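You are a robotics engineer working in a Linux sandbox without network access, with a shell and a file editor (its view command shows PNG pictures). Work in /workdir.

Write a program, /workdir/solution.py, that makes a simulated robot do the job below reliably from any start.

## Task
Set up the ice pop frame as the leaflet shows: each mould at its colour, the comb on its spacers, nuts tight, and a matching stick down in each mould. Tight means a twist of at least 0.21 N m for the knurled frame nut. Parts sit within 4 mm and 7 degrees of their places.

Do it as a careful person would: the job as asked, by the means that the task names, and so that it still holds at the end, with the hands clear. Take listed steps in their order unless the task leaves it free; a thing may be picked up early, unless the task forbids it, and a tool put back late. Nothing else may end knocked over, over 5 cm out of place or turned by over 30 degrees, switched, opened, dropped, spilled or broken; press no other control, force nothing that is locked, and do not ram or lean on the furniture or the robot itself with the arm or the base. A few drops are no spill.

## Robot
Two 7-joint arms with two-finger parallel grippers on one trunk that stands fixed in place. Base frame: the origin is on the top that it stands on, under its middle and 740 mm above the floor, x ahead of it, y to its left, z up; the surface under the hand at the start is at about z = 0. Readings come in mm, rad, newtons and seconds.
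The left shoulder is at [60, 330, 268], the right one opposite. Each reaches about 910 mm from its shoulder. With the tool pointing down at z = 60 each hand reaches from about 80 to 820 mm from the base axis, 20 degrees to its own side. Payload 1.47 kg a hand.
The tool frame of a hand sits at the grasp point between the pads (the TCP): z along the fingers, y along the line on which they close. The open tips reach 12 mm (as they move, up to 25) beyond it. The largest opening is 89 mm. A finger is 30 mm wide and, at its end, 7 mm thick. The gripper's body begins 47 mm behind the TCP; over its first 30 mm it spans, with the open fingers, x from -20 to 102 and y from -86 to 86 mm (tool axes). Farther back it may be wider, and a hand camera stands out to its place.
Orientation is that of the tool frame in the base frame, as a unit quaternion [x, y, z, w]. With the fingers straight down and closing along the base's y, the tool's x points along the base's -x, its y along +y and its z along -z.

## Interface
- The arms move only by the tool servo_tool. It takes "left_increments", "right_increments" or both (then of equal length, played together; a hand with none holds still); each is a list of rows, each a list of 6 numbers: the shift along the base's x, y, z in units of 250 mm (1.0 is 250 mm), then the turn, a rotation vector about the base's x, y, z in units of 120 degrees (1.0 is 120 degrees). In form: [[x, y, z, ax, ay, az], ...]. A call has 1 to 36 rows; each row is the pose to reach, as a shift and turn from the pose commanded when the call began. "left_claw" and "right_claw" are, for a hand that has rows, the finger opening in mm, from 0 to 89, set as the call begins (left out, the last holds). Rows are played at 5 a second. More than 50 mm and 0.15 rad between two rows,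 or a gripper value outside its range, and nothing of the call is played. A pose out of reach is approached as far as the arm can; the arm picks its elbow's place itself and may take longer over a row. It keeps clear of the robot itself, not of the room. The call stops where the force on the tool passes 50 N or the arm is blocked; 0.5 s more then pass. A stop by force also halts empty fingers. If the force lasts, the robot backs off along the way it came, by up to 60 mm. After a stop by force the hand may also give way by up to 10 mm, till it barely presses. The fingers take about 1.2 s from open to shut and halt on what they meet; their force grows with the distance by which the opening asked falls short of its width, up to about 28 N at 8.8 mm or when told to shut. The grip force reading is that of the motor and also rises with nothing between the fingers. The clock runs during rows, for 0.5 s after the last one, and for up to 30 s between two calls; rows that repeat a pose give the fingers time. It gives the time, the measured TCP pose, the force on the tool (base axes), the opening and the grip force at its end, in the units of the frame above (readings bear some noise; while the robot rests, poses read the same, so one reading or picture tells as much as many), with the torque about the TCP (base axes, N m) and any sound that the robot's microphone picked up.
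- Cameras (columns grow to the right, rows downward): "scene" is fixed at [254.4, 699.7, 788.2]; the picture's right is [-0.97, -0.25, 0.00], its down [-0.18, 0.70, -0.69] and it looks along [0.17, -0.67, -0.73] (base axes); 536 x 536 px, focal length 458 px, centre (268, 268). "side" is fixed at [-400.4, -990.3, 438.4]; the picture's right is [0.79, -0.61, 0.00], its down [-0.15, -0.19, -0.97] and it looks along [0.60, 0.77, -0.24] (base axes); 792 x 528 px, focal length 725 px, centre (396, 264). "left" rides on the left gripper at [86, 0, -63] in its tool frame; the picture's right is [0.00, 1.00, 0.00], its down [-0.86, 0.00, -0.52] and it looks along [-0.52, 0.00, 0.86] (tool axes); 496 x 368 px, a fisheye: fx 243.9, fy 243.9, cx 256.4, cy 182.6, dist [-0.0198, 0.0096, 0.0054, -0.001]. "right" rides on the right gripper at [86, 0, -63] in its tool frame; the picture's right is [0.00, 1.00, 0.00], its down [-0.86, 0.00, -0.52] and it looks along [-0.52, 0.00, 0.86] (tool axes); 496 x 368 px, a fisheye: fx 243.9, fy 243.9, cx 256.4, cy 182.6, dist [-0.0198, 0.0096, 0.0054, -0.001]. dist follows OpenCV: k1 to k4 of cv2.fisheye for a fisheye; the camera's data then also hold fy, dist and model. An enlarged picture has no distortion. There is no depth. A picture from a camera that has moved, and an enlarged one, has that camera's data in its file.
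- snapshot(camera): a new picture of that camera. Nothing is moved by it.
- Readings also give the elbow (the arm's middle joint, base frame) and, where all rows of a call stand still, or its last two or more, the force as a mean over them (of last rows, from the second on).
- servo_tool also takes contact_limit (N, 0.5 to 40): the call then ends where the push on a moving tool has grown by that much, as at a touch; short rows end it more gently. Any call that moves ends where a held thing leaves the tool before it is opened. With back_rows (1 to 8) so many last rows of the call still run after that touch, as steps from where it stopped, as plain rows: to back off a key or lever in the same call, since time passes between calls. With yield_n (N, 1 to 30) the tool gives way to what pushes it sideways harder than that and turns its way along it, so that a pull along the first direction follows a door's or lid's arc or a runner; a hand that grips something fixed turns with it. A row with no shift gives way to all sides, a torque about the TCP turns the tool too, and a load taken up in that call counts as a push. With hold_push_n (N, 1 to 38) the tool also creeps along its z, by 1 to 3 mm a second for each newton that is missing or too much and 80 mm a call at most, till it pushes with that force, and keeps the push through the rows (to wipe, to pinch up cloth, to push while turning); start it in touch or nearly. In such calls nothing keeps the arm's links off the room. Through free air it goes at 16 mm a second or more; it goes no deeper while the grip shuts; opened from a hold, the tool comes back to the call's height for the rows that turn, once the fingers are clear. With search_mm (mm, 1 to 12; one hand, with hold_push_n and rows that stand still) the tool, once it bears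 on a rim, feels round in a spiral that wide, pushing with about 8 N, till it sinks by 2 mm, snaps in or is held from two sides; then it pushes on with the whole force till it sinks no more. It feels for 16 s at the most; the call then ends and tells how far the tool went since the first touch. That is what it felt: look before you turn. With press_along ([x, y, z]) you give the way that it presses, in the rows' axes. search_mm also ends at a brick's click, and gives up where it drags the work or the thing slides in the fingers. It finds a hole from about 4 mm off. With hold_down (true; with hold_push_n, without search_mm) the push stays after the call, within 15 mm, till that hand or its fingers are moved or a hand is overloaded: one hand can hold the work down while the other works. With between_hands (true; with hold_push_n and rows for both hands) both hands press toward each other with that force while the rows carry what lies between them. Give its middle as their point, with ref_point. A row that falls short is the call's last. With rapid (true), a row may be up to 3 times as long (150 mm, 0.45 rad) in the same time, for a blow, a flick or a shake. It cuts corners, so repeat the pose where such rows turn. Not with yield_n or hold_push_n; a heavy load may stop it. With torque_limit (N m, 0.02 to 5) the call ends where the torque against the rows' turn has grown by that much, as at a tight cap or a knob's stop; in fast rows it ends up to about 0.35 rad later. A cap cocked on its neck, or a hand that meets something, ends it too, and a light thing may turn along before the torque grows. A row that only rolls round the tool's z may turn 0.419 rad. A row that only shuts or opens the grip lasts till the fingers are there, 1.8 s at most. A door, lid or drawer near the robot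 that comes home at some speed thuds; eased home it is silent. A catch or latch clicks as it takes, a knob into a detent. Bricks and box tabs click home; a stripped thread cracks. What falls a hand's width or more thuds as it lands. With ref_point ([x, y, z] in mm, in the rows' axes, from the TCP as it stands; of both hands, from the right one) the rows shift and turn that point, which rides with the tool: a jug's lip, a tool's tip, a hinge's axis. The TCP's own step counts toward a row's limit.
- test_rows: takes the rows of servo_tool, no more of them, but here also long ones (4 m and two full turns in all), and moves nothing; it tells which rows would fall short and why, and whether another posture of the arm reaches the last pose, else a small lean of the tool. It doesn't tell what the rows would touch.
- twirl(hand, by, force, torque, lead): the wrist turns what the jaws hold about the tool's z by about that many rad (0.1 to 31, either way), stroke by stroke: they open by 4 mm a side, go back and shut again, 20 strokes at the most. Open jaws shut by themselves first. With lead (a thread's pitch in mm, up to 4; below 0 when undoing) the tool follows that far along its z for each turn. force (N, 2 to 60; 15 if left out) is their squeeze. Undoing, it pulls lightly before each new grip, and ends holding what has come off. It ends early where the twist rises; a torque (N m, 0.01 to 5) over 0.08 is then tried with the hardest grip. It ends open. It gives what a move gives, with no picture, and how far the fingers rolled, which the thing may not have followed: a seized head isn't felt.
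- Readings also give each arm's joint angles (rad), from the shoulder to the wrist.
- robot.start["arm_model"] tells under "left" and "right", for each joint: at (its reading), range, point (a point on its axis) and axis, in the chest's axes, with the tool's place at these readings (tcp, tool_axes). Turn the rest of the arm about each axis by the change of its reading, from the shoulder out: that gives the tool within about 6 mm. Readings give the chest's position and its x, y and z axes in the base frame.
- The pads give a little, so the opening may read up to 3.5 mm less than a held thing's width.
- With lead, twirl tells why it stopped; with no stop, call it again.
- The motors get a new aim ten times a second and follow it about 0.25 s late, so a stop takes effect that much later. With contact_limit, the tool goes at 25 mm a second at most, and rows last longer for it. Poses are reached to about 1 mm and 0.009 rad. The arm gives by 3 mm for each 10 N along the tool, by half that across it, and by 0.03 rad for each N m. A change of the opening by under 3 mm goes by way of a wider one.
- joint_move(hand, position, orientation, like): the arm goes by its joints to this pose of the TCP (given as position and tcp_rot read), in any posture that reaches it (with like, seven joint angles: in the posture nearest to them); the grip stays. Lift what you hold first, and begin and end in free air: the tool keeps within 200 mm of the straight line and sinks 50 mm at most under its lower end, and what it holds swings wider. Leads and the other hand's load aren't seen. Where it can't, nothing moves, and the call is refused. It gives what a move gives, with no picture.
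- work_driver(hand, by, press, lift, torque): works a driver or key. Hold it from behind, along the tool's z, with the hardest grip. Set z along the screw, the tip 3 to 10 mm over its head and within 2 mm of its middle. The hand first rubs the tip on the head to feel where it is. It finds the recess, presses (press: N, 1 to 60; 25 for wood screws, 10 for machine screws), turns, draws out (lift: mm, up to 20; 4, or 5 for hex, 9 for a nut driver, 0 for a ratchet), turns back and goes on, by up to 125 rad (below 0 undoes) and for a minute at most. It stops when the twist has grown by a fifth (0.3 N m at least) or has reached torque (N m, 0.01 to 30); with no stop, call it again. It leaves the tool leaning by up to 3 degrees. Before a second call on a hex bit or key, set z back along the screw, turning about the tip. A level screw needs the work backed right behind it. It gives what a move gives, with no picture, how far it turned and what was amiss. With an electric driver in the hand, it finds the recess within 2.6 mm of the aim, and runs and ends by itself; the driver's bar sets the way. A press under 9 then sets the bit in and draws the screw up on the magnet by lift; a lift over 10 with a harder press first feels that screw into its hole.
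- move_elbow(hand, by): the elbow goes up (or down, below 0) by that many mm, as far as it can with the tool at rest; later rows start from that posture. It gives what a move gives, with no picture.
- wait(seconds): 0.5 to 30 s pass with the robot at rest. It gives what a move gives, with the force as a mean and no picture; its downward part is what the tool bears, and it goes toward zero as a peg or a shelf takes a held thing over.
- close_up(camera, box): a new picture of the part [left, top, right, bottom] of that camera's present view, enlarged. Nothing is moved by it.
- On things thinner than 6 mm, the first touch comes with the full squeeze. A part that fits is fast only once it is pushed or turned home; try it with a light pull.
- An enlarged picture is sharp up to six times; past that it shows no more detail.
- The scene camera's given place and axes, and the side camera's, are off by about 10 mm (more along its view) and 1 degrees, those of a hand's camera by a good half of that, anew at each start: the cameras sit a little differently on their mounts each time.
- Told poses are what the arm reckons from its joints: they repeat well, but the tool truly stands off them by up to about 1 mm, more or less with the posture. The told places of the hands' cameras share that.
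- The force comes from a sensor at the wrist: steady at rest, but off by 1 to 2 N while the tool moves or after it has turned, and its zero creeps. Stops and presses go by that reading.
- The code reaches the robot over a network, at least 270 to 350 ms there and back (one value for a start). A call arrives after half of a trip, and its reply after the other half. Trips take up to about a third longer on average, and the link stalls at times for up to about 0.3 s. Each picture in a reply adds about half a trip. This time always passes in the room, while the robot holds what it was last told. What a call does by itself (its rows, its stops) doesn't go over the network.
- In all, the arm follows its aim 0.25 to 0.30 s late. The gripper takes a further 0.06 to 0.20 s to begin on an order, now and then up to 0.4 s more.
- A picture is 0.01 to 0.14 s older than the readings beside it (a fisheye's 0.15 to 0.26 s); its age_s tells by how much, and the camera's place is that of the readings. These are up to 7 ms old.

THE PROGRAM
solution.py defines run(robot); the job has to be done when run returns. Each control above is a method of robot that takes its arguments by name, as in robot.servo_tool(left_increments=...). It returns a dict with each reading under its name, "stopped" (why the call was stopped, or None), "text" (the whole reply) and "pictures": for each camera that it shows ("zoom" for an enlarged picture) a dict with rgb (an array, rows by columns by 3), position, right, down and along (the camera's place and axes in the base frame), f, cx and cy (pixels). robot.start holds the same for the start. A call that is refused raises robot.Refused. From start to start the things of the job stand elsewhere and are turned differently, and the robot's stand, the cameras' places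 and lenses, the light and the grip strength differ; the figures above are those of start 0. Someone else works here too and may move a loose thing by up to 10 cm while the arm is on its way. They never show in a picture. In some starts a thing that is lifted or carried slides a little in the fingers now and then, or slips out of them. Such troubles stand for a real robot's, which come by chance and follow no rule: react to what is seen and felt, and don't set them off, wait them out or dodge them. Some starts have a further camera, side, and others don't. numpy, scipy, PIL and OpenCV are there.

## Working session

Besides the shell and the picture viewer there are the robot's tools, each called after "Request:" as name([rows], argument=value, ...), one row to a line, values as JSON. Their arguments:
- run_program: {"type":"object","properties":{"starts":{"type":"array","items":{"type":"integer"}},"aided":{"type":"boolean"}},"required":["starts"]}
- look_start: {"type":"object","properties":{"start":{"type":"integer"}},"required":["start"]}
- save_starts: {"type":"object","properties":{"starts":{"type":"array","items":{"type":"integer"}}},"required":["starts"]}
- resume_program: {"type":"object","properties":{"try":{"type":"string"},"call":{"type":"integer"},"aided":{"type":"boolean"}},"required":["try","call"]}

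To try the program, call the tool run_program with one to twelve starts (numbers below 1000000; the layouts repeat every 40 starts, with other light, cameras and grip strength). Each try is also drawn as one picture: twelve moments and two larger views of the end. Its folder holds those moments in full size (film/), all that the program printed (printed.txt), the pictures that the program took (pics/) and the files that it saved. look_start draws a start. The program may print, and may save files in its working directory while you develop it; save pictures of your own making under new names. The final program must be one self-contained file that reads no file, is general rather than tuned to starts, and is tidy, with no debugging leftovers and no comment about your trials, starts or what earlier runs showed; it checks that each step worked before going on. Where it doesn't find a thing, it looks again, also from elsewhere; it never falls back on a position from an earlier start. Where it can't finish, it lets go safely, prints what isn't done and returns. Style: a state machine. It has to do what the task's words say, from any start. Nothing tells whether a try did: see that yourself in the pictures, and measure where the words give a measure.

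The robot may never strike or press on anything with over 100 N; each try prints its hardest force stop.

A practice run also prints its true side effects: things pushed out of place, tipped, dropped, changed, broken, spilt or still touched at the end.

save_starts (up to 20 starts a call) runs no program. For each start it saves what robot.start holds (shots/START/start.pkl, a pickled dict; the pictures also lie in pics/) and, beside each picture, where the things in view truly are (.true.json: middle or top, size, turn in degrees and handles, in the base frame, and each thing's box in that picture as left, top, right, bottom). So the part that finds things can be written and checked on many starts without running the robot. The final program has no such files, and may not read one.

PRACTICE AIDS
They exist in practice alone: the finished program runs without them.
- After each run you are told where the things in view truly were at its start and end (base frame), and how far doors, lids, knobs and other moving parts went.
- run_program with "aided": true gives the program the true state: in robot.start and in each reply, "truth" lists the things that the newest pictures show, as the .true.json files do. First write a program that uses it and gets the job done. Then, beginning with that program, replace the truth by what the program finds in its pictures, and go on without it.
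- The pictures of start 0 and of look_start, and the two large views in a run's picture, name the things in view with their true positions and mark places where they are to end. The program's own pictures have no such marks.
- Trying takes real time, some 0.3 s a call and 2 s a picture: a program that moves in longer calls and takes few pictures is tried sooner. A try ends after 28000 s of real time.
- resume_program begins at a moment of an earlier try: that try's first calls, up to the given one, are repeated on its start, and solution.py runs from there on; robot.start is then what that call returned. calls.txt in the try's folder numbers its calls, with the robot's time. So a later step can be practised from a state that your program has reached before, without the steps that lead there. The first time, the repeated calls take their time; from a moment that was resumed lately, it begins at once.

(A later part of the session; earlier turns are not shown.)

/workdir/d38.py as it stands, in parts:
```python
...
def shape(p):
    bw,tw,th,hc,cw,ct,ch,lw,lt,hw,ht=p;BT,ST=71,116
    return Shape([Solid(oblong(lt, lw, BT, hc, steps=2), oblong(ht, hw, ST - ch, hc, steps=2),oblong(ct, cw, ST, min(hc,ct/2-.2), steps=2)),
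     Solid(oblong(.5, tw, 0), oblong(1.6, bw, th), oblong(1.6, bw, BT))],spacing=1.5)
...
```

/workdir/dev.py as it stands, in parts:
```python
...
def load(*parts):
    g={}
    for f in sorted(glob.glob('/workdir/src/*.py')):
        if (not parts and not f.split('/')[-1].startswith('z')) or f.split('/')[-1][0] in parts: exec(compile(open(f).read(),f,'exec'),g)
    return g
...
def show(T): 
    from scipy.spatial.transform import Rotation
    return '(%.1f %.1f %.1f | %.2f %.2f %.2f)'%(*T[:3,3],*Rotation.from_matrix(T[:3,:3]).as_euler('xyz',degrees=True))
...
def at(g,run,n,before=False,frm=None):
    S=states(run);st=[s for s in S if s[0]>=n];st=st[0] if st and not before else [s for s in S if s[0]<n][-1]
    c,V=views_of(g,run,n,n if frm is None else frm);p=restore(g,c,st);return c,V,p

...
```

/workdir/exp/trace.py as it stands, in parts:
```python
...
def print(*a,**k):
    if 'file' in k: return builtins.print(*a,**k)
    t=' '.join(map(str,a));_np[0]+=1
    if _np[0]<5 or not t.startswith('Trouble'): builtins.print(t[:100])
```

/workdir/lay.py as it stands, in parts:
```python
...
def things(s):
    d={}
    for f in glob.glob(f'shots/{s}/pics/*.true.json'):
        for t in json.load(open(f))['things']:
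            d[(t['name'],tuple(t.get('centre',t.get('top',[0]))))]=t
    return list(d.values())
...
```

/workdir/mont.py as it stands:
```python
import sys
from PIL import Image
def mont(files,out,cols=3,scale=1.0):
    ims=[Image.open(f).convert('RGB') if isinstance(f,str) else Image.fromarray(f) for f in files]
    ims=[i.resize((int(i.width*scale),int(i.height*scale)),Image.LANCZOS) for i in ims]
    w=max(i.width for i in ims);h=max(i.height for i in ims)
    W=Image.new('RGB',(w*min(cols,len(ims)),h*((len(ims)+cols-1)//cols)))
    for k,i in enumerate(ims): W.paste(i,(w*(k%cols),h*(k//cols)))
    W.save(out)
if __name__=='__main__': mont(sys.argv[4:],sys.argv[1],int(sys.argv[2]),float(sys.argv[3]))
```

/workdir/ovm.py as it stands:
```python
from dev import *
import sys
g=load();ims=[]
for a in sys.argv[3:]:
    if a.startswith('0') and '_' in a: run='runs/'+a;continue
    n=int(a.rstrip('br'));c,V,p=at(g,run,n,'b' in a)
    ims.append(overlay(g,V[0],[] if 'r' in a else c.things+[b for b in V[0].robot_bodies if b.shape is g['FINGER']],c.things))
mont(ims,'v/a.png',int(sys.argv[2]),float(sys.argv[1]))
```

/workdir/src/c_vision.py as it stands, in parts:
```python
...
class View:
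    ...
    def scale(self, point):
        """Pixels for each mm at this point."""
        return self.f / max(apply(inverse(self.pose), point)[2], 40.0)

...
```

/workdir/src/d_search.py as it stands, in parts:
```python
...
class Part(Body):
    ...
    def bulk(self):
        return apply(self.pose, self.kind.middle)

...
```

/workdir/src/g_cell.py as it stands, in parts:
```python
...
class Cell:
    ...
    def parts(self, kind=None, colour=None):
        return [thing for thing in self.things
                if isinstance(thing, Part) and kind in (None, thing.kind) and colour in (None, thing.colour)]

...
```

```bash
cd /workdir && cat runs/051_start437/printed.txt | cut -c1-200; echo; cat runs/051_start416/printed.txt | cut -c1-200;  echo; grep -n "TROUBLE" runs/051_start437/notes.txt runs/051_start416/notes.txt | cut -c1-200; echo; sed -n '/^ *238 /,/^ *310 /p' runs/051_start437/notes.txt | cut -c1-200 | head -60; grep -n "def choose" -A45 src/j_job.py
```

```text
Trouble in 'approach': the white spacer isn't where it was
Trouble in 'choose': no white spacer is in sight
Trouble in 'choose': no white spacer is in sight
The frame is set up.
t 1225.4 calls 564

Trouble in 'carry': the orange mould slipped out of the fingers
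Trouble in 'choose': no orange mould is in sight
Trouble in 'approach': the pink mould isn't where it was
Trouble in 'choose': no pink mould is in sight
The frame is set up.
t 1435.7 calls 670

runs/051_start437/notes.txt:77:238   434 TROUBLE approach the white spacer isn't where it was
runs/051_start437/notes.txt:81:270   482 TROUBLE choose no white spacer is in sight
runs/051_start437/notes.txt:85:288   505 TROUBLE choose no white spacer is in sight
runs/051_start416/notes.txt:6: 66   135 TROUBLE travel the orange mould slipped out of the fingers
runs/051_start416/notes.txt:7: 66   135 TROUBLE carry the orange mould slipped out of the fingers
runs/051_start416/notes.txt:19:105   196 TROUBLE choose no orange mould is in sight
runs/051_start416/notes.txt:33:167   297 TROUBLE approach the pink mould isn't where it was
runs/051_start416/notes.txt:44:260   481 TROUBLE choose no pink mould is in sight
runs/051_start416/notes.txt:48:279   510 TROUBLE choose no pink mould is in sight
runs/051_start416/notes.txt:52:298   542 TROUBLE choose no pink mould is in sight
runs/051_start416/notes.txt:95:413   724 TROUBLE travel the left hand would fall short

238   434     refit white spacer [-10.7 -6.6 0.0|0.0 0.0 -0.0] 0.13
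238   434 TROUBLE approach the white spacer isn't where it was
252   455     frame True [-0.3 -0.8 0.4|0.0 -0.0 0.1] 0.95 791
260   464   recover cpu 1.9
270   482     frame True [3.3 1.6 -0.2|-0.0 0.0 0.1] 1.00 37
270   482 TROUBLE choose no white spacer is in sight
279   493     frame True [-2.5 -0.1 -0.5|-0.0 0.0 -0.1] 0.92 1566
279   493   recover cpu 0.9
288   505     frame True [2.9 0.3 0.4|-0.0 0.0 -0.0] 0.95 38
288   505 TROUBLE choose no white spacer is in sight
297   516     frame True [-2.7 -0.5 -0.2|-0.0 0.0 0.1] 0.92 1569
297   516   recover cpu 1.0
306   527     frame True [2.4 0.2 0.3|-0.0 0.0 0.1] 0.91 44
306   527 == white spacer (178.5 -220.8 -0.0|0.0 0.0 -26.2) left w20/34 p0 r0 cost 4.0 -> white spacer at +170 mm cpu 0.3
310   530     refit white spacer [0.4 0.7 0.0|0.0 0.0 -0.0] 0.95
139:    def choose(self):
140-        """Plans the next transfer for the first step of the leaflet that isn't done."""
141-        cell = self.cell
142-        self.transfer = None
143-        for seat, part in itertools.product(cell.seats, cell.parts()):
144-            if not seat.part and not part.seat and seat.holds(part):
145-                seat.take(part)
146-        seats = [seat for seat in cell.seats if not seat.done]
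147-        done = len(cell.seats) - len(seats)
148-        self.tries, self.most_done = (0, done) if done > self.most_done else (self.tries + 1, self.most_done)
149-        if self.tries >= PATIENCE:
150-            return self.give_up
151-        if not seats:
152-            return self.inspect
153-        kind, colour = seats[0].kind, seats[0].colour
154-        seats = [seat for seat in seats if seat.kind is kind and seat.colour == colour]
155-        parts = [part for part in cell.parts(kind, colour) if not part.seat or part.seat in seats]
156-        if not parts:
157-            raise Trouble(f"no {colour} {kind.name} is in sight")
158-        for part in parts:
159-            if not part.is_sure and not part.seat:
160-                self.lookout.study(part)
161-                return self.choose
162-        self.transfer = next_transfer(cell, parts, seats, self.shunned)
163-        return self.approach
164-
165-    def approach(self):
166-        """Takes the open hand over the part, and looks whether it is still there."""
167-        plan, cell = self.transfer, self.cell
168-        arm, part, grip, pick = plan.arm, plan.part, plan.grip, plan.pick
169-        over = grip.backed_off(pick)
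170-        try:
171-            arm.travel(over, grip.opening, between(over, pick), [grip.backed_off(plan.goal @ grip.in_part)])
172-        except NoWay:
173-            self.shunned.append((arm, pick))
174-            return self.choose
175-        view = arm.picture_of(part)
176-        if part.refit([view], cell.things, span=10) < SEEN or self.lookout.doubts([view], part):
177-            raise Trouble(f"the {part} isn't where it was")
178-        self.lookout.check_around(view, part.bulk)
179-        moved = norm((plan.pick - pick)[:3, 3]) > 5 or norm(turn_between(pick, plan.pick)) > 0.12
180-        if moved or GripPlanner(cell, part, []).tightness(arm, grip, plan.pick) == np.inf:
181-            return self.choose
182-        return self.grip
183-
184-    def grip(self):
```

```bash
cd /workdir && cat src/d_search.py; grep close_up runs/051_start437/calls.txt | awk '$1>=258 && $1<=310' | cut -c1-150; sed -n 1,60p dev.py
```

```text
# ---------------------------------------------------------------- finding things

class Ground:
    """A grid over a part of the room, on which views are laid as if all that they show were at one height."""

    def __init__(self, pose, size, cell):
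        self.counts = [fft.next_fast_len(int(side / cell)) for side in size]
        self.cell = cell
        self.pose = pose @ shift([-cell * self.counts[0] / 2, -cell * self.counts[1] / 2, 0])
        rows, columns = np.indices(self.counts[::-1]) * cell
        self.points = apply(self.pose, np.dstack([columns, rows, 0 * rows]))

    def lay(self, view, image, z):
        relative = inverse(view.pose) @ self.pose @ shift(Z * z)
        lens = np.array([[view.f, 0, view.centre[0]], [0, view.f, view.centre[1]], Z])
        warp = lens @ relative[:3, [0, 1, 3]] * [self.cell, self.cell, 1]
        laid = cv2.warpPerspective(image, warp, self.counts, flags=cv2.INTER_LINEAR | cv2.WARP_INVERSE_MAP)
        laid[(self.points + Z * z - view.eye) @ view.pose[:3, 2] < 30] = 0
        return laid

    def edges(self, views, z, known=()):
        """The edges at height z on which the views agree: their strength, and twice their angle as its phase."""
        total, count = 0, 1.5
        for view in views:
            shown = self.lay(view, np.uint8(view.open_pixels(known)), z)
            shown = cv2.erode(shown, np.ones((5, 5), np.uint8))
            laid = self.lay(view, np.log(cv2.GaussianBlur(view.rgb, (0, 0), self.cell / 5) + 25), z)
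            slope = cv2.Sobel(laid, -1, 1, 0) + 1j * cv2.Sobel(laid, -1, 0, 1)
            doubled = np.square(slope).mean(2)
            total, count = total + shown * doubled / (np.abs(doubled) + 0.15), count + shown
        return ndimage.gaussian_filter(total / count, 0.8)

    def match(self, views, shape, heights, yaws, known=(), bears=()):
        """The likeliest level poses of a shape, by its edges at these heights. It may have to bear some points."""
        layers = []
        for z in heights:
            level = (np.abs(shape.points[:, 2] - z) < 0.1) & (np.abs(shape.tangents[:, 2]) < 0.1)
            spectrum = fft.fft2(self.edges(views, z, known).astype(np.complex64))
            layers.append((spectrum, shape.points[level] @ [1, 1j, 0], shape.tangents[level] @ [1, 1j, 0]))
        peaks = []
        for yaw in yaws:
            total = 0
            for spectrum, points, tangents in layers:
                cells = points * np.exp(1j * yaw) / self.cell
                marks = np.zeros_like(spectrum)
                marks[np.rint(cells.imag).astype(int), np.rint(cells.real).astype(int)] = -tangents ** 2
                total = total + spectrum * np.conj(fft.fft2(marks) * np.complex64(np.exp(2j * yaw)))
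            score = fft.ifft2(total).real
            turned = turn(Z * (yaw + heading(self.pose[:3, 0])))
            for point in bears:
                score *= np.all(np.abs((point - self.points) @ turned[:3, :2]) < shape.high[:2] - 30, axis=2)
            best = np.unravel_index(np.argmax(score), score.shape)
            peaks.append((score[best], shift(self.points[best]) @ turned))
        poses = []
        for _, pose in sorted(peaks, key=lambda peak: -peak[0]):
            if all(norm(apply(pose, shape.corners) - apply(other, shape.corners)).max() > 8 * self.cell
                   for other in poses):
                poses.append(pose)
        return poses[:6]


def find_table(views, shoulders):
    ground = Ground(flat(350, 0, 0), (2300, 2700), 9.0)
    return Body(TABLE, ground.match(views, TABLE, [0], np.arange(-75, 76) * DEG, bears=shoulders)[0])


SOCKETS = {(MOULD, RACK): np.array([[x, y, 8.0] for x, y in CUPS]),
           (STICK, HOLDER): np.array([[x, y, 4.0] for x in (-48, 0, 48) for y in (-30, 30)])}
FIXTURES = {FRAME: ([PLATE_TOP], np.arange(0, 180, 1.5), None), LEAFLET: ([6, 264], np.arange(-130, -49, 1.5), None),
            RACK: ([5.5, 29], np.arange(0, 180, 3), "white"), HOLDER: ([74], np.arange(0, 180, 4), "white")}


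def find_fixture(views, shape, table, known, least_share=0.45):
    """The frame, the leaflet, the rack or the stick holder, or None if the views don't show it well."""
    heights, yaws, colour = FIXTURES[shape]
    best, best_share = None, least_share
    for pose in Ground(table.pose, TABLE_SIZE, 4.0).match(views, shape, heights, yaws * DEG, known):
        body = Body(shape, pose, colour)
        if shape is LEAFLET:
            slide(views, body, known, 20)
        fit(views, [Freedom(body, ON_TABLE)], known, (4, 2))
        share = support(views, body, known)[0] * (min(1, 0.4 + colour_share(views, body, known)) if colour else 1)
        if share > best_share:
            best, best_share = body, share
        if best_share > 0.75:
            break
    return best


def colour_share(views, body, others):
    """The share of a body's open outline that has its colour, or is too bright to tell."""
    others = [other for other in others if other is not body]
    solid = body.shape.solids[0]
    inside = [solid.middle + share * (solid.corners - solid.middle) for share in (0.52, 0.8)]
    points = apply(body.pose, np.vstack(inside))
    right = total = 1
    for view in views:
        shown = view.shows(points, [other for other in others if may_overlap(view.eye, body, other)])
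        columns, rows = np.int32(np.rint(view.project(points[shown]))).T
        right += np.sum((view.mask(body.colour) | view.glare)[rows, columns])
        total += len(rows)
    return right / total


class Part(Body):
    """A part of the job. It is at rest if it lies flat on the table or sits in a socket, and else it may lean.

    How it lies is sure if the first survey found it at rest, or once it has been studied from near by.
    """

    def __init__(self, kind, colour, pose):
        super().__init__(kind.shape, pose, colour)
        self.kind = kind
        self.at_rest = self.is_sure = self.set_aside = False
        self.seat = None

    def __str__(self):
        return f"{self.colour} {self.kind.name}"

    @property
    def bulk(self):
        return apply(self.pose, self.kind.middle)

    def balls(self):
        return move_balls(self.pose, shape_balls(self.shape))

    def freedom(self):
        """How a fit may move the part. The turn of a round or slender one hardly shows while it stands."""
        keeps_turn = (self.kind.is_round or self.kind is STICKS) and abs(self.pose[2, 2]) > 0.9
        return Freedom(self, (30, 30, 0, 0, 0, 0 if keeps_turn else 20) if self.at_rest else (3, 3, 3, 5, 5, 5))

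    def settle(self, bodies, lean=10 * DEG, gap=9.0):
        """Sets the part level on what is under it, if it is within that lean and gap of lying so."""
        twins = [self.pose @ turn(Z * angle) for angle in np.arange(0, 360, 3 if self.kind.is_round else 180) * DEG]
        twins += [twin @ about(self.kind.middle, X * np.pi) for twin in twins if self.kind is SPACERS]
        twin, rest = max(itertools.product(twins, self.kind.rests), key=lambda pair: pair[0][2, :3] @ pair[1][2, :3])
        levelling = lean_between(twin[:3, :3] @ rest[2, :3], Z)
        pose = about(self.bulk, levelling) @ twin
        levels = [0.0]
        for body in bodies:
            local = apply(inverse(body.pose), self.bulk)
            if body is self or np.any(local[:2] < body.shape.low[:2]) or np.any(local[:2] > body.shape.high[:2]):
                continue
            levels.append(apply(body.pose, body.shape.solids[0].corners)[:, 2].max())
            for socket in SOCKETS.get((self.shape, body.shape), []):
                if norm(local - self.kind.middle - socket) < 14 and tilt_of(self.pose) < 2 * lean:
                    self.pose, self.at_rest = body.pose @ shift(socket), True
                    return
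        above = min(apply(pose, self.shape.corners)[:, 2].min() - np.array(levels), key=abs)
        if norm(levelling) < lean and abs(above) < gap:
            self.pose = shift(-Z * above) @ pose
            self.at_rest = self.heights.min() < 7

    def close_in(self, views, others):
        """Fits the part roughly, by the outline of its colour, from a few mm and degrees away."""
        scale = max(view.scale(self.bulk) * view.holds(view.project(self.bulk)) for view in views)
        if scale > 1.5 or not self.at_rest:
            reaches = np.clip(np.int32(scale * np.array([8, 6, 4, 3, 2, 2])), 3, 24)
            fit(views, [self.freedom() if self.at_rest else Freedom(self, ANY_WAY)], others, reaches, by_colour=True)

    def refit(self, views, others, span=0.0):
        """Fits the part anew, from up to span away and in each of its likenesses. Returns its share of support."""
        start, results = self.pose, []
        for bonus, likeness in zip((0.02, 0), [np.eye(4)] + self.kind.likenesses):
            self.pose = start @ likeness
            if self.kind is STICKS and self.pose[2, 2] < -0.7:
                continue
            if span:
                slide(views, self, others, span)
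            fit(views, [self.freedom()], others, (6, 3, 2, 2) if span else (3, 2, 2))
            results.append((support(views, self, others)[0] + bonus, self.pose))
        share, self.pose = max(results, key=lambda pair: pair[0])
        return share


class Evidence:
    """For each view, how much each pixel speaks for or against a part of one kind and colour that isn't known yet."""

    def __init__(self, views, kind, colour, known):
        self.views, self.kind, self.weights = views, kind, []
        for view in views:
            own = view.mask(colour)
            fresh = own & view.open_pixels()
            for body in known:
                if (body.colour or "white") == colour:
                    over = [other for other in known if other.heights.min() > body.heights.max()]
                    fresh &= ~view.covered([body], 2 if colour == "white" else 1) | view.covered(over)
            _, patches, stats, middles = cv2.connectedComponentsWithStats(np.uint8(fresh))
            scales = np.array([view.scale(point) for point in view.at_height(np.nan_to_num(middles), 60)])
            vast = stats[:, cv2.CC_STAT_AREA] > 1.2 * kind.area * scales ** 2
            weight = np.where(view.mask("dark") & ~view.covered(known), -1.0, -0.35)
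            weight[own | view.glare] = 0
            weight[fresh] = np.where(view.covered([b for b in known if b.colour is None]), 0.5, 1.0)[fresh]
            weight[fresh & vast[patches]] = -0.1
            self.weights.append(np.float32(weight * view.open_pixels()))

    def likely_points(self, ground, count, dice):
        """Points drawn from where the views agree on the colour."""
        heights = np.arange(8, 145, 12)
        votes = np.array([sum(ground.lay(view, weight, z) for view, weight in zip(self.views, self.weights))
                          for z in heights], float)
        votes = np.maximum(votes - 0.4 * votes.max(), 0) ** 2 + 1e-12
        layer, *cell = np.unravel_index(dice.choice(votes.size, count, p=votes.ravel() / votes.sum()), votes.shape)
        return ground.points[tuple(cell)] + heights[layer, None] * Z

    def score(self, middles, axes):
        """The weighted area that a part's outline covers in all views, for many poses at once."""
        skin = np.float32((self.kind.skin - self.kind.middle) @ axes.transpose(0, 2, 1) + middles[:, None])
        total = 0
        for view, weight in zip(self.views, self.weights):
            pixels = np.float32(view.project(skin))
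            areas = np.abs(np.einsum("hj,hjk->hk", unit(view.eye - middles), axes) @ self.kind.skin_normals.T) / 2
            total = total + np.sum(areas * cv2.remap(weight, pixels, None, cv2.INTER_LINEAR), axis=1)
        return total

    def evolve(self, middles, axes, tipping, dice):
        """The best score and pose that grow out of these poses by ever smaller random changes."""
        for spread in np.geomspace(1, 0.12, 9):
            lowest = ((self.kind.shape.corners - self.kind.middle) @ axes[:, 2].T).min(0)
            middles[:, 2] = np.maximum(middles[:, 2], -lowest)
            scores = self.score(middles, axes)
            order = np.argsort(-scores)
            kept = np.r_[order[:10], np.repeat(order[:20], 9)]
            middles, axes = middles[kept], axes[kept]
            steps = dice.normal(size=(2, 180, 3)) * spread
            middles[10:] += np.einsum("hjk,hk->hj", axes[10:], steps[0] * (2 + 0.07 * self.kind.size))
            angle = min(0.3, 16 / self.kind.size.max())
            axes[10:] = Rotation.from_rotvec(steps[1] * [tipping, tipping, 1] * angle).as_matrix() @ axes[10:]
        pose = shift(middles[0])
        pose[:3, :3] = axes[0]
        return scores.max(), pose @ shift(-self.kind.middle)


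def find_part(views, kind, colour, ground, known, least_share=0.5):
    """The likeliest part of this kind and colour besides the known things, or None."""
    evidence, dice = Evidence(views, kind, colour, known), np.random.default_rng(len(views))
    middles = evidence.likely_points(ground, 500, dice)
    yaws = Rotation.from_rotvec(dice.uniform(0, 2 * np.pi, (500, 1)) * Z).as_matrix()
    found = [evidence.evolve(middles.copy(), yaws @ rest[:3, :3], 0, dice) for rest in kind.rests]
    top, pose = max(found, key=lambda pair: pair[0])
    for _ in range(5 * (kind in (MOULDS, STICKS))):
        middles = apply(pose, kind.middle) + 5 * dice.normal(size=(500, 3))
        found.append(evidence.evolve(middles, Rotation.random(500, dice).as_matrix(), 1, dice))
    top = max(score for score, _ in found)
    best, best_merit = None, 0.0
    for score, pose in found:
        if score > max(0.75 * top, 0.17 * kind.area):
            part = Part(kind, colour, pose)
            part.settle(known, gap=60 if kind is COMBS else 9)
            part.close_in(views, known)
            share = part.refit(views, known)
            merit = share + 0.5 * score / top + 0.12 * part.at_rest + 0.06 * (tilt_of(part.pose) < 0.01)
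            if share >= least_share and merit > best_merit:
                best, best_merit = part, merit
    return best
260 464.6 s close_up
262 467.0 s close_up
265 471.3 s close_up
270 482.5 s close_up
273 486.3 s close_up
276 489.9 s close_up
279 493.7 s close_up
282 497.7 s close_up
285 502.1 s close_up
288 504.9 s close_up
291 508.6 s close_up
294 512.3 s close_up
297 515.9 s close_up
300 520.0 s close_up
303 524.5 s close_up
306 527.3 s close_up
310 531.2 s close_up
import numpy as np,cv2,pickle,glob
from mont import mont
def load(*parts):
    g={}
    for f in sorted(glob.glob('/workdir/src/*.py')):
        if (not parts and not f.split('/')[-1].startswith('z')) or f.split('/')[-1][0] in parts: exec(compile(open(f).read(),f,'exec'),g)
    return g
def overlay(g,view,bodies,others=(),up=2,crop=None,reach=3):
    im=cv2.resize(np.uint8(np.clip(view.rgb,0,255)),None,fx=up,fy=up,interpolation=cv2.INTER_CUBIC);allp=[]
    for b in bodies:
        t=g['Trace'](view,b,others,reach)
        if not len(t.index): continue
        o,c=t.edges();allp.append(t.pixels)
        for p,oo,cc in zip(t.pixels,o,c):
            cv2.circle(im,tuple(np.int32(((p+.5)*up-.5)*16)),14,(0,255,0) if cc>0 and abs(oo)<1.2 else (255,0,0),-1,cv2.LINE_AA,4)
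    if crop and allp:
        P=np.vstack(allp)*up;c=(P.min(0)+P.max(0))/2;r=np.ptp(P,axis=0).max()/2*1.2+8
        im=cv2.warpAffine(im,np.array([[1,0,r-c[0]],[0,1,r-c[1]]])*crop/(2*r),(crop,crop))
    return im
def show(T): 
    from scipy.spatial.transform import Rotation
    return '(%.1f %.1f %.1f | %.2f %.2f %.2f)'%(*T[:3,3],*Rotation.from_matrix(T[:3,:3]).as_euler('xyz',degrees=True))
def pinhole(P,f=230):
    K=np.array([[P['f'],0,P['cx']-.5],[0,P['f'],P['cy']-.5],[0,0,1]]);N=np.array([[f,0,247.5],[0,f,199.5],[0,0,1.]])
    return dict(P,rgb=cv2.fisheye.undistortImage(P['rgb'],K,np.array(P['dist'],float),Knew=N,new_size=(496,400)),f=f,cx=248,cy=200)
def readlog(run):
    from PIL import Image
    out=[];f=open(f'{run}/log.pkl','rb')
    while True:
        try: n,name,k,r=pickle.load(f)
        except Exception: break
        out.append((n,name,k,r))
    return out
_zoom={}
def withrgb(run,n,r):
    from PIL import Image
    if run not in _zoom: _zoom[run]=dict(zip([e[0] for e in readlog(run) if e[1]=='close_up' and not isinstance(e[3],str)][::-1],sorted(int(f.split('/')[-1].split('_')[0]) for f in glob.glob(f'{run}/pics/*_zoom.png'))[::-1]))
    n=_zoom[run].get(n,n)
    return dict(r,pictures={c:dict(p,rgb=np.array(Image.open(f'{run}/pics/{n:03d}_{c}.png').convert('RGB'))) for c,p in r.get('pictures',{}).items()})
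def views_of(g,run,upto=10**9,frm=0):
    L=readlog(run)
    class Stub:
        class Refused(Exception): pass
        start=withrgb(run,0,L[0][3]) if glob.glob(f'{run}/pics/000_left.png') else dict(L[0][3],pictures={c:dict(p,rgb=np.zeros((368,496,3),'u1')) for c,p in L[0][3]['pictures'].items()})
        def close_up(s,**k): return s.next
    r=Stub();c=g['Cell'](r);V=[]
    for n,name,k,rep in L[1:]:
        if n>upto: break
        if isinstance(rep,str): continue
        if name=='close_up':
            if n<frm: continue
            r.next=withrgb(run,n,rep);a=c.arms[k['camera']=='right'];v=a.picture();v.n=n;v.arm=a;v.tool=a.pose;v.opening=a.opening;V.append(v)
        else: c.readings.update(rep)
    return c,V
def truth_error(g,s,p):
    from lay import things
    name={'mould':'pop mould','stick':'pop stick','comb':'comb','spacer':'spacer','nut':'nut'}[p.kind.name]
    T=[t for t in things(s%40) if name in t['name'] and (p.colour in t['name'] or p.colour in('white','blue'))]
    if not T: return '%s %s t%.0f'%(p.kind.name,p.middle.round(),g['tilt_of'](p.pose)*57.3),0
    t=min(T,key=lambda t:np.linalg.norm(t['centre']-p.middle));d=p.middle-t['centre'];dy=(g['heading'](p.pose[:3,0])*57.3-t['yaw']+90)%180-90 if not p.kind.is_round and t['tilt']<30 else 0;dt=g['tilt_of'](p.pose)*57.3-t['tilt']
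```

```bash
cd /workdir && sed -n 60,200p dev.py; python3 ovm.py 0.5 3 051_start437 262 265 270 279 282 285 288 303 306
```

```text
    t=min(T,key=lambda t:np.linalg.norm(t['centre']-p.middle));d=p.middle-t['centre'];dy=(g['heading'](p.pose[:3,0])*57.3-t['yaw']+90)%180-90 if not p.kind.is_round and t['tilt']<30 else 0;dt=g['tilt_of'](p.pose)*57.3-t['tilt']
    return '%s %s d%s y%.0f t%.0f/%.0f'%(p,np.int32(t['centre']),d.round(1),dy,dt+t['tilt'],t['tilt']),max(np.linalg.norm(d),abs(dy)/(6 if p.kind.name=='stick' else 2),abs(dt)/2)
def states(run):
    out=[];f=open(f'{run}/states.pkl','rb')
    while True:
        try: out.append(pickle.load(f))
        except Exception: return out
def restore(g,c,st):
    K={k.shape:k for k,_,_ in g['PARTS']};c.things=[]
    for name,col,pose,rest,seat in st[2]:
        sh=g[name]
        if sh in K: b=g['Part'](K[sh],col,pose);b.at_rest=rest;b.seat=seat or None
        else: b=g['Body'](sh,pose,col)
        if name=='TABLE': c.table=b
        else: c.things.append(b)
        if name=='FRAME': c.frame=b
    for a,m in zip(c.arms,st[3]): a.mount.pose=m
    return None if st[4] is None else c.things[st[4]]
def at(g,run,n,before=False,frm=None):
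    S=states(run);st=[s for s in S if s[0]>=n];st=st[0] if st and not before else [s for s in S if s[0]<n][-1]
    c,V=views_of(g,run,n,n if frm is None else frm);p=restore(g,c,st);return c,V,p

def labels(run):
    import re
    d={int(x):c for c,x in re.findall(r'-> (\w+) mould at ([-+]\d+) mm',open(f'{run}/notes.txt').read())}
    rest=[c for c in ('orange','pink','green') for _ in range(2-list(d.values()).count(c))]
    return [d[x] if x in d else rest.pop() for x in (-120,-72,-24,24,72,120)]
```

View /workdir/v/a.png

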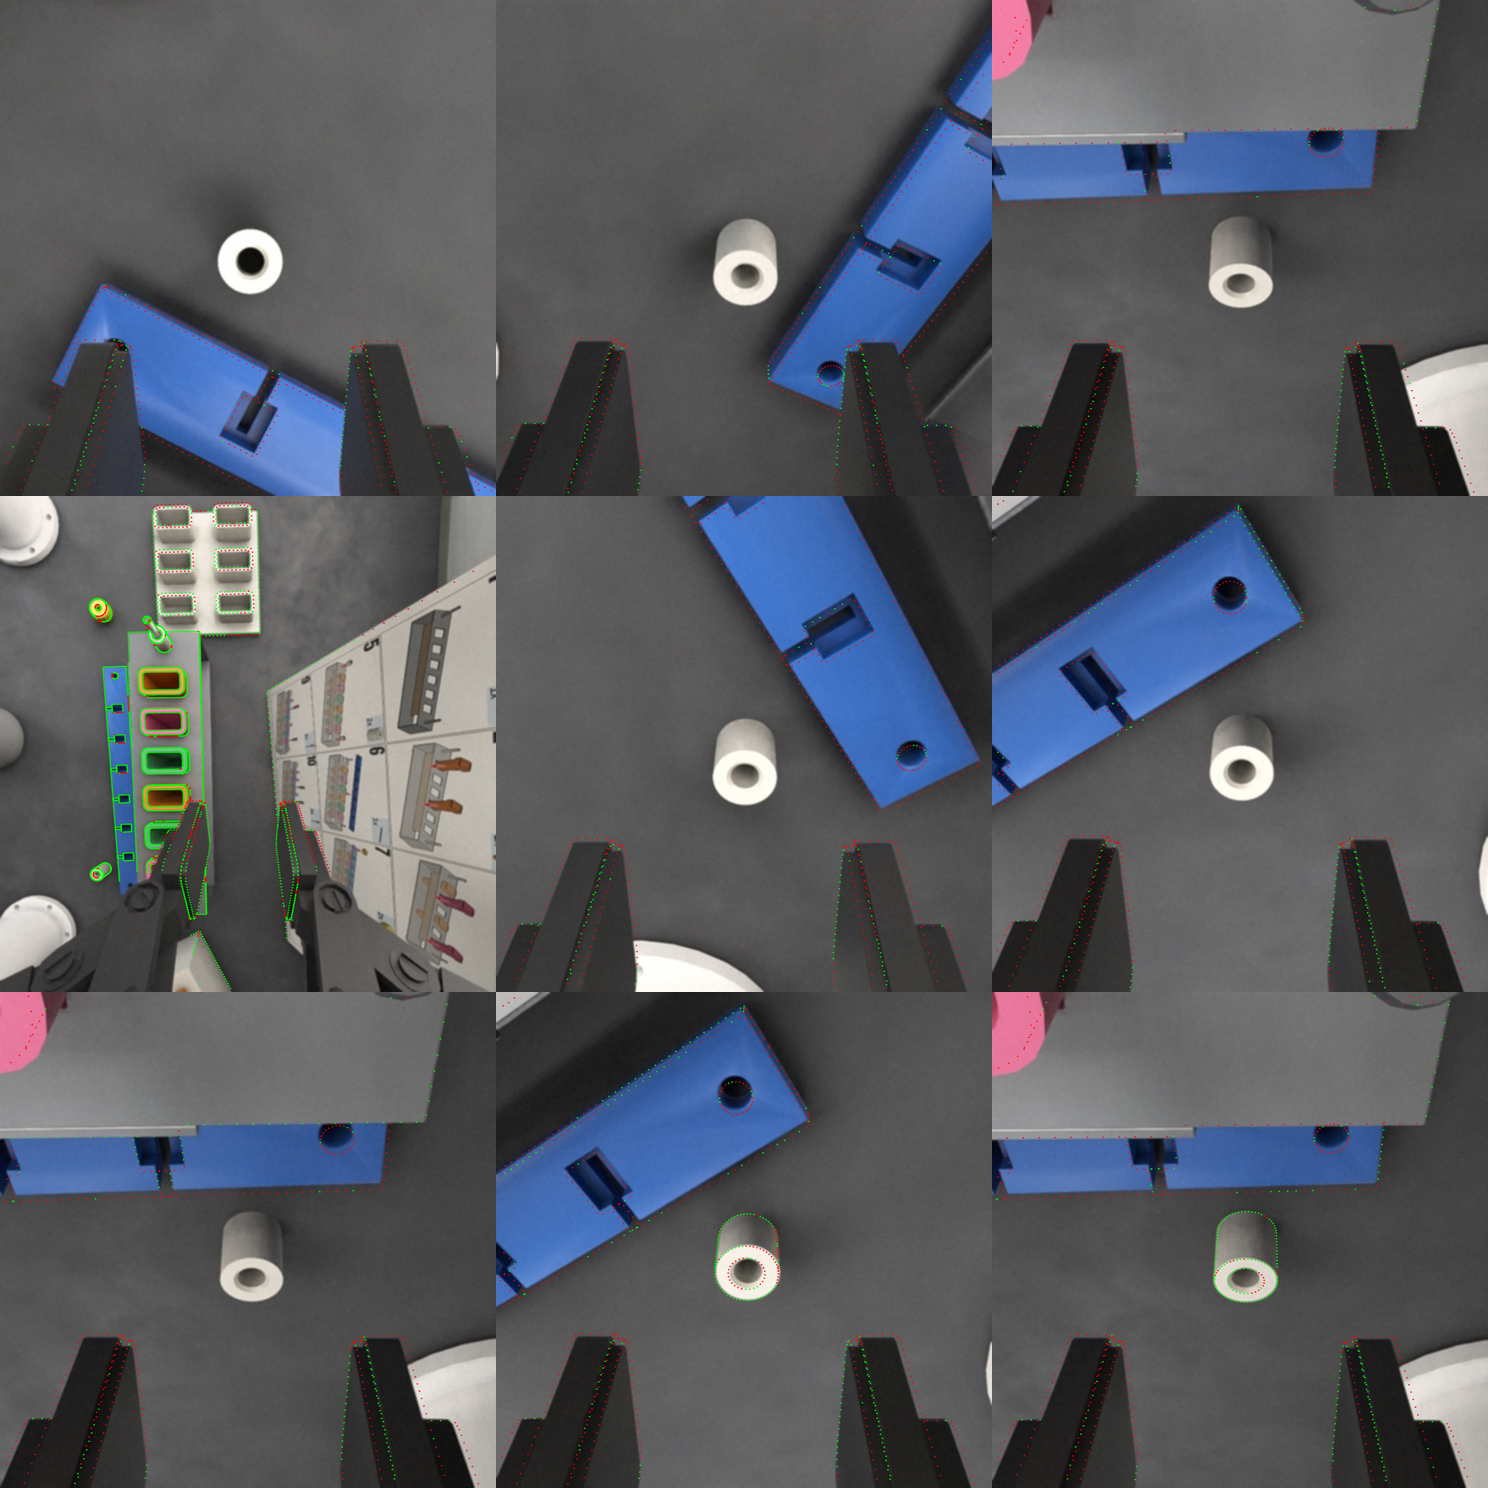

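```bash
cd /workdir && cat > d80.py <<'EOF'
import sys
from dev import *
g=load()
run,a,b=sys.argv[1],int(sys.argv[2]),int(sys.argv[3])
c,V,p=at(g,run,b,True,a)
kind={'spacer':g['SPACERS'],'mould':g['MOULDS'],'stick':g['STICKS'],'nut':g['NUTS']}[sys.argv[4]];colour=sys.argv[5]
print([v.n for v in V])
cands=[q for q in c.parts(kind,colour) if not q.seat]
for q in cands: print('cand',show(q.pose),q.at_rest,g['support'](V,q,c.things),g['support'](V,q,c.things,2.5))
q=max(cands,key=lambda q:g['support'](V,q,c.things)[1])
c.things.remove(q)
size=130+2*q.shape.radius
ground=g['Ground'](g['flat'](*q.bulk[:2],0),(size,size),3.0)
orig=g['Part'].refit
def refit(self,*a,**k):
    s=show(self.pose);r=orig(self,*a,**k);print('  refit',s,'->',show(self.pose),self.at_rest,r,[round(g['support']([v],self,c.things)[0],2) for v in V]);return r
g['Part'].refit=refit
oe=g['Evidence'].evolve
def ev(self,*a):
    r=oe(self,*a);print('  evolve',r[0],kind.area,show(r[1]));return r
g['Evidence'].evolve=ev
print(g['find_part'](V,kind,colour,ground,c.things))
print([v.scale(q.bulk) for v in V],[v.arm.hand for v in V])
EOF
python3 d80.py runs/051_start437 262 270 spacer white; python3 d80.py runs/051_start437 282 288 spacer white; grep -n "^def support" -A32 src/c_vision.py;  grep close_up runs/051_start416/calls.txt | awk '($1>=92 && $1<=125)||($1>=240 && $1<=320)' | cut -d' ' -f1 | tr '\n' ' '; sed -n 14,60p runs/051_start416/notes.txt | cut -c1-200
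```

```text
[262, 265, 270]
cand (176.6 -220.7 0.0 | 0.00 -0.00 -111.46) True (np.float64(0.33516483516483514), np.float64(364.0)) (np.float64(0.9862637362637361), np.float64(364.0))
  evolve 679.1051352864769 2002.4609606704344 (175.3 -219.7 3.5 | 0.00 0.00 -84.26)
  evolve 628.8125989669963 2002.4609606704344 (173.9 -231.4 12.0 | -88.68 90.00 0.00)
  refit (176.4 -220.5 0.0 | -0.00 -0.00 -84.26) -> (176.2 -220.0 0.0 | -0.00 -0.00 -84.26) True 0.35791208791208795 [np.float64(0.24), np.float64(0.47), np.float64(0.26)]
  refit (174.7 -231.8 10.0 | -84.42 90.00 0.00) -> (174.5 -232.0 10.0 | -84.79 90.00 0.00) True 0.3122077922077922 [np.float64(0.2), np.float64(0.26), np.float64(0.44)]
None
[np.float64(3.055943398494104), np.float64(3.0558975068469745), np.float64(3.0691459762727717)] ['left', 'left', 'left']
[282, 285, 288]
cand (176.6 -220.0 0.0 | 0.00 -0.00 45.27) True (np.float64(0.3419811320754716), np.float64(424.0000000000001)) (np.float64(0.9693396226415093), np.float64(424.0000000000001))
  evolve 758.3492651412105 2002.4609606704344 (177.1 -219.9 0.0 | 0.00 0.00 -10.91)
  evolve 801.288700396197 2002.4609606704344 (165.7 -225.6 11.3 | -37.75 90.00 0.00)
  refit (178.0 -220.1 -0.0 | 0.00 0.00 -10.91) -> (178.4 -220.0 -0.0 | 0.00 0.00 -10.91) True 0.42714285714285716 [np.float64(0.28), np.float64(0.36), np.float64(0.59)]
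  refit (171.7 -228.8 10.0 | -61.20 90.00 0.00) -> (171.8 -228.7 10.0 | -61.38 90.00 0.00) True 0.31234972677595635 [np.float64(0.34), np.float64(0.3), np.float64(0.24)]
None
[np.float64(3.045488561277305), np.float64(3.043566972380605), np.float64(3.0221718740080155)] ['left', 'left', 'left']
308:def support(views, body, others=(), within=0.5, evenly=False):
309-    """The share of a body's edges that the views show within so many mm, and the number of points tried.
310-
311-    Taken evenly, the edges that run across the picture count as much in all as those that run down it.
312-    """
313-    found, tried = np.zeros((2, 2))
314-    for view in views:
315-        trace = Trace(view, body, others, int(np.clip(1.5 * within * view.scale(body.middle), 4, 12)))
316-        if len(trace.index):
317-            offsets, clear = trace.edges()
318-            found += ((clear > 0) & (np.abs(offsets) < np.maximum(1.2, within * norm(trace.gain)))) @ trace.across ** 2
319-            tried += np.sum(trace.across ** 2, axis=0)
320-    return np.mean(found / np.maximum(tried, 1)) if evenly else found.sum() / max(tried.sum(), 1), tried.sum()
100 101 105 108 111 114 119 122 125 240 243 247 255 256 260 263 266 269 272 275 279 282 285 288 291 294 298 301 304 307 310 313 317 101   186     load [-1.8 0.1 0.4|0.1 -0.5 0.0] 0.80 598
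101   186     frame True [-0.4 0.2 -0.1|0.0 -0.0 0.0] 0.87 782
102   193   lower [-0.9 -0.1 0.5|-0.1 0.1 0.1] [ 0.4 -0.3  0.8] [-0.04 -0.03  0.02]
105   196     frame True [-0.0 0.1 -0.2|-0.0 -0.0 -0.0] 0.98 469
105   196     refit orange mould [-0.7 0.5 0.0|-0.0 -0.0 0.0] 1.02
105   196 TROUBLE choose no orange mould is in sight
114   209     frame True [-0.2 0.5 0.5|-0.0 -0.0 0.0] 0.88 3416
134   244   recover cpu 6.8
145   263     frame True [0.5 -0.0 -0.3|-0.0 -0.0 -0.0] 0.87 233
145   263 == orange mould (338.5 286.5 34.7|-3.5 31.5 -89.8) right w56/70 p20 r0 cost 8.8 -> orange mould at +24 mm cpu 0.1
150   270     refit orange mould [-0.4 0.7 0.5|0.3 0.3 0.3] 1.02
152   276   grip 55.9 [ 0.3 -0.3 -0.1]
159   283     load [0.0 -0.4 2.2|-0.0 1.8 0.0] 0.95 564
159   283     frame True [-0.1 -0.2 -0.2|-0.0 -0.0 -0.0] 0.95 521
160   290   lower [0.0 -0.1 -0.2|0.1 0.0 -0.0] [ 0.   0.1 -0.1] [0.   0.01 0.  ]
163   293     frame True [0.0 -0.3 -0.3|0.0 0.0 -0.0] 1.00 368
163   293     refit orange mould [0.0 0.3 0.0|0.0 -0.0 0.1] 1.02
163   293 == pink mould (317.1 224.7 8.0|0.0 -0.0 90.3) right w56/70 p0 r0 cost 1.3 -> pink mould at +120 mm cpu 0.1
167   297     refit pink mould [-0.1 -1.4 -0.0|-0.0 0.0 -0.1] 0.44
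167   297 TROUBLE approach the pink mould isn't where it was
178   317     frame True [-0.1 0.4 1.0|0.0 0.0 -0.0] 0.88 2116
243   450   recover cpu 25.9
243   450 == pink mould (478.1 391.5 0.0|-0.0 -0.0 -74.5) left w56/70 p0 r0 cost 2.2 -> pink mould at -72 mm cpu 0.1
247   459     refit pink mould [0.8 0.2 0.0|0.0 -0.0 -0.3] 0.93
249   465   grip 55.9 [-0.1 -0.1  0.3]
256   471     load [-0.5 -0.6 -0.4|0.0 -0.6 -0.1] 0.82 580
256   471     frame True [0.2 -0.4 -0.4|-0.0 0.0 0.0] 0.97 330
257   478   lower [0.7 -0.0 0.6|-0.1 -0.0 0.2] [-0.1  0.1  0.6] [ 0.01 -0.01  0.02]
260   481     frame True [-0.1 0.1 0.0|0.0 -0.0 0.0] 0.98 253
260   481     refit pink mould [0.3 -0.3 0.0|0.0 0.0 -0.0] 1.02
260   481 TROUBLE choose no pink mould is in sight
269   493     frame True [-0.4 -0.1 0.0|-0.0 -0.0 -0.0] 0.90 2764
269   493   recover cpu 1.4
279   510     frame True [0.1 0.3 -0.2|-0.0 -0.0 -0.0] 0.95 414
279   510 TROUBLE choose no pink mould is in sight
288   523     frame True [-0.1 -0.3 0.4|-0.0 -0.0 0.1] 0.90 2731
288   523   recover cpu 1.4
298   542     frame True [0.1 0.3 -0.2|-0.0 -0.0 -0.1] 0.93 430
298   542 TROUBLE choose no pink mould is in sight
307   554     frame True [0.1 -0.3 0.2|-0.0 -0.0 0.1] 0.86 2734
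307   554   recover cpu 1.3
317   572     frame True [-0.2 0.3 -0.3|-0.0 -0.0 -0.1] 0.91 428
317   572 == pink mould (317.0 227.8 9.1|0.1 8.5 -89.9) left w56/70 p0 r0 cost 2.5 -> pink mould at +120 mm cpu 0.1
321   577     refit pink mould [-0.2 -1.3 0.1|-1.0 -0.1 0.0] 0.94
323   583   grip 55.9 [0.2 0.2 0.2]
330   591     load [0.1 -0.1 0.2|0.0 -0.3 0.1] 0.77 595
330   591     frame True [-0.0 0.1 0.3|-0.0 0.0 0.0] 0.96 271/workdir/src/d_search.py:241: UserWarning: Gimbal lock detected. Setting third angle to zero since it is not possible to uniquely determine all angles.
  found = [evidence.evolve(middles.copy(), yaws @ rest[:3, :3], 0, dice) for rest in kind.rests]
/workdir/src/d_search.py:253: UserWarning: Gimbal lock detected. Setting third angle to zero since it is not possible to uniquely determine all angles.
  share = part.refit(views, known)
/workdir/src/d_search.py:241: UserWarning: Gimbal lock detected. Setting third angle to zero since it is not possible to uniquely determine all angles.
  found = [evidence.evolve(middles.copy(), yaws @ rest[:3, :3], 0, dice) for rest in kind.rests]
/workdir/src/d_search.py:253: UserWarning: Gimbal lock detected. Setting third angle to zero since it is not possible to uniquely determine all angles.
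  share = part.refit(views, known)
```

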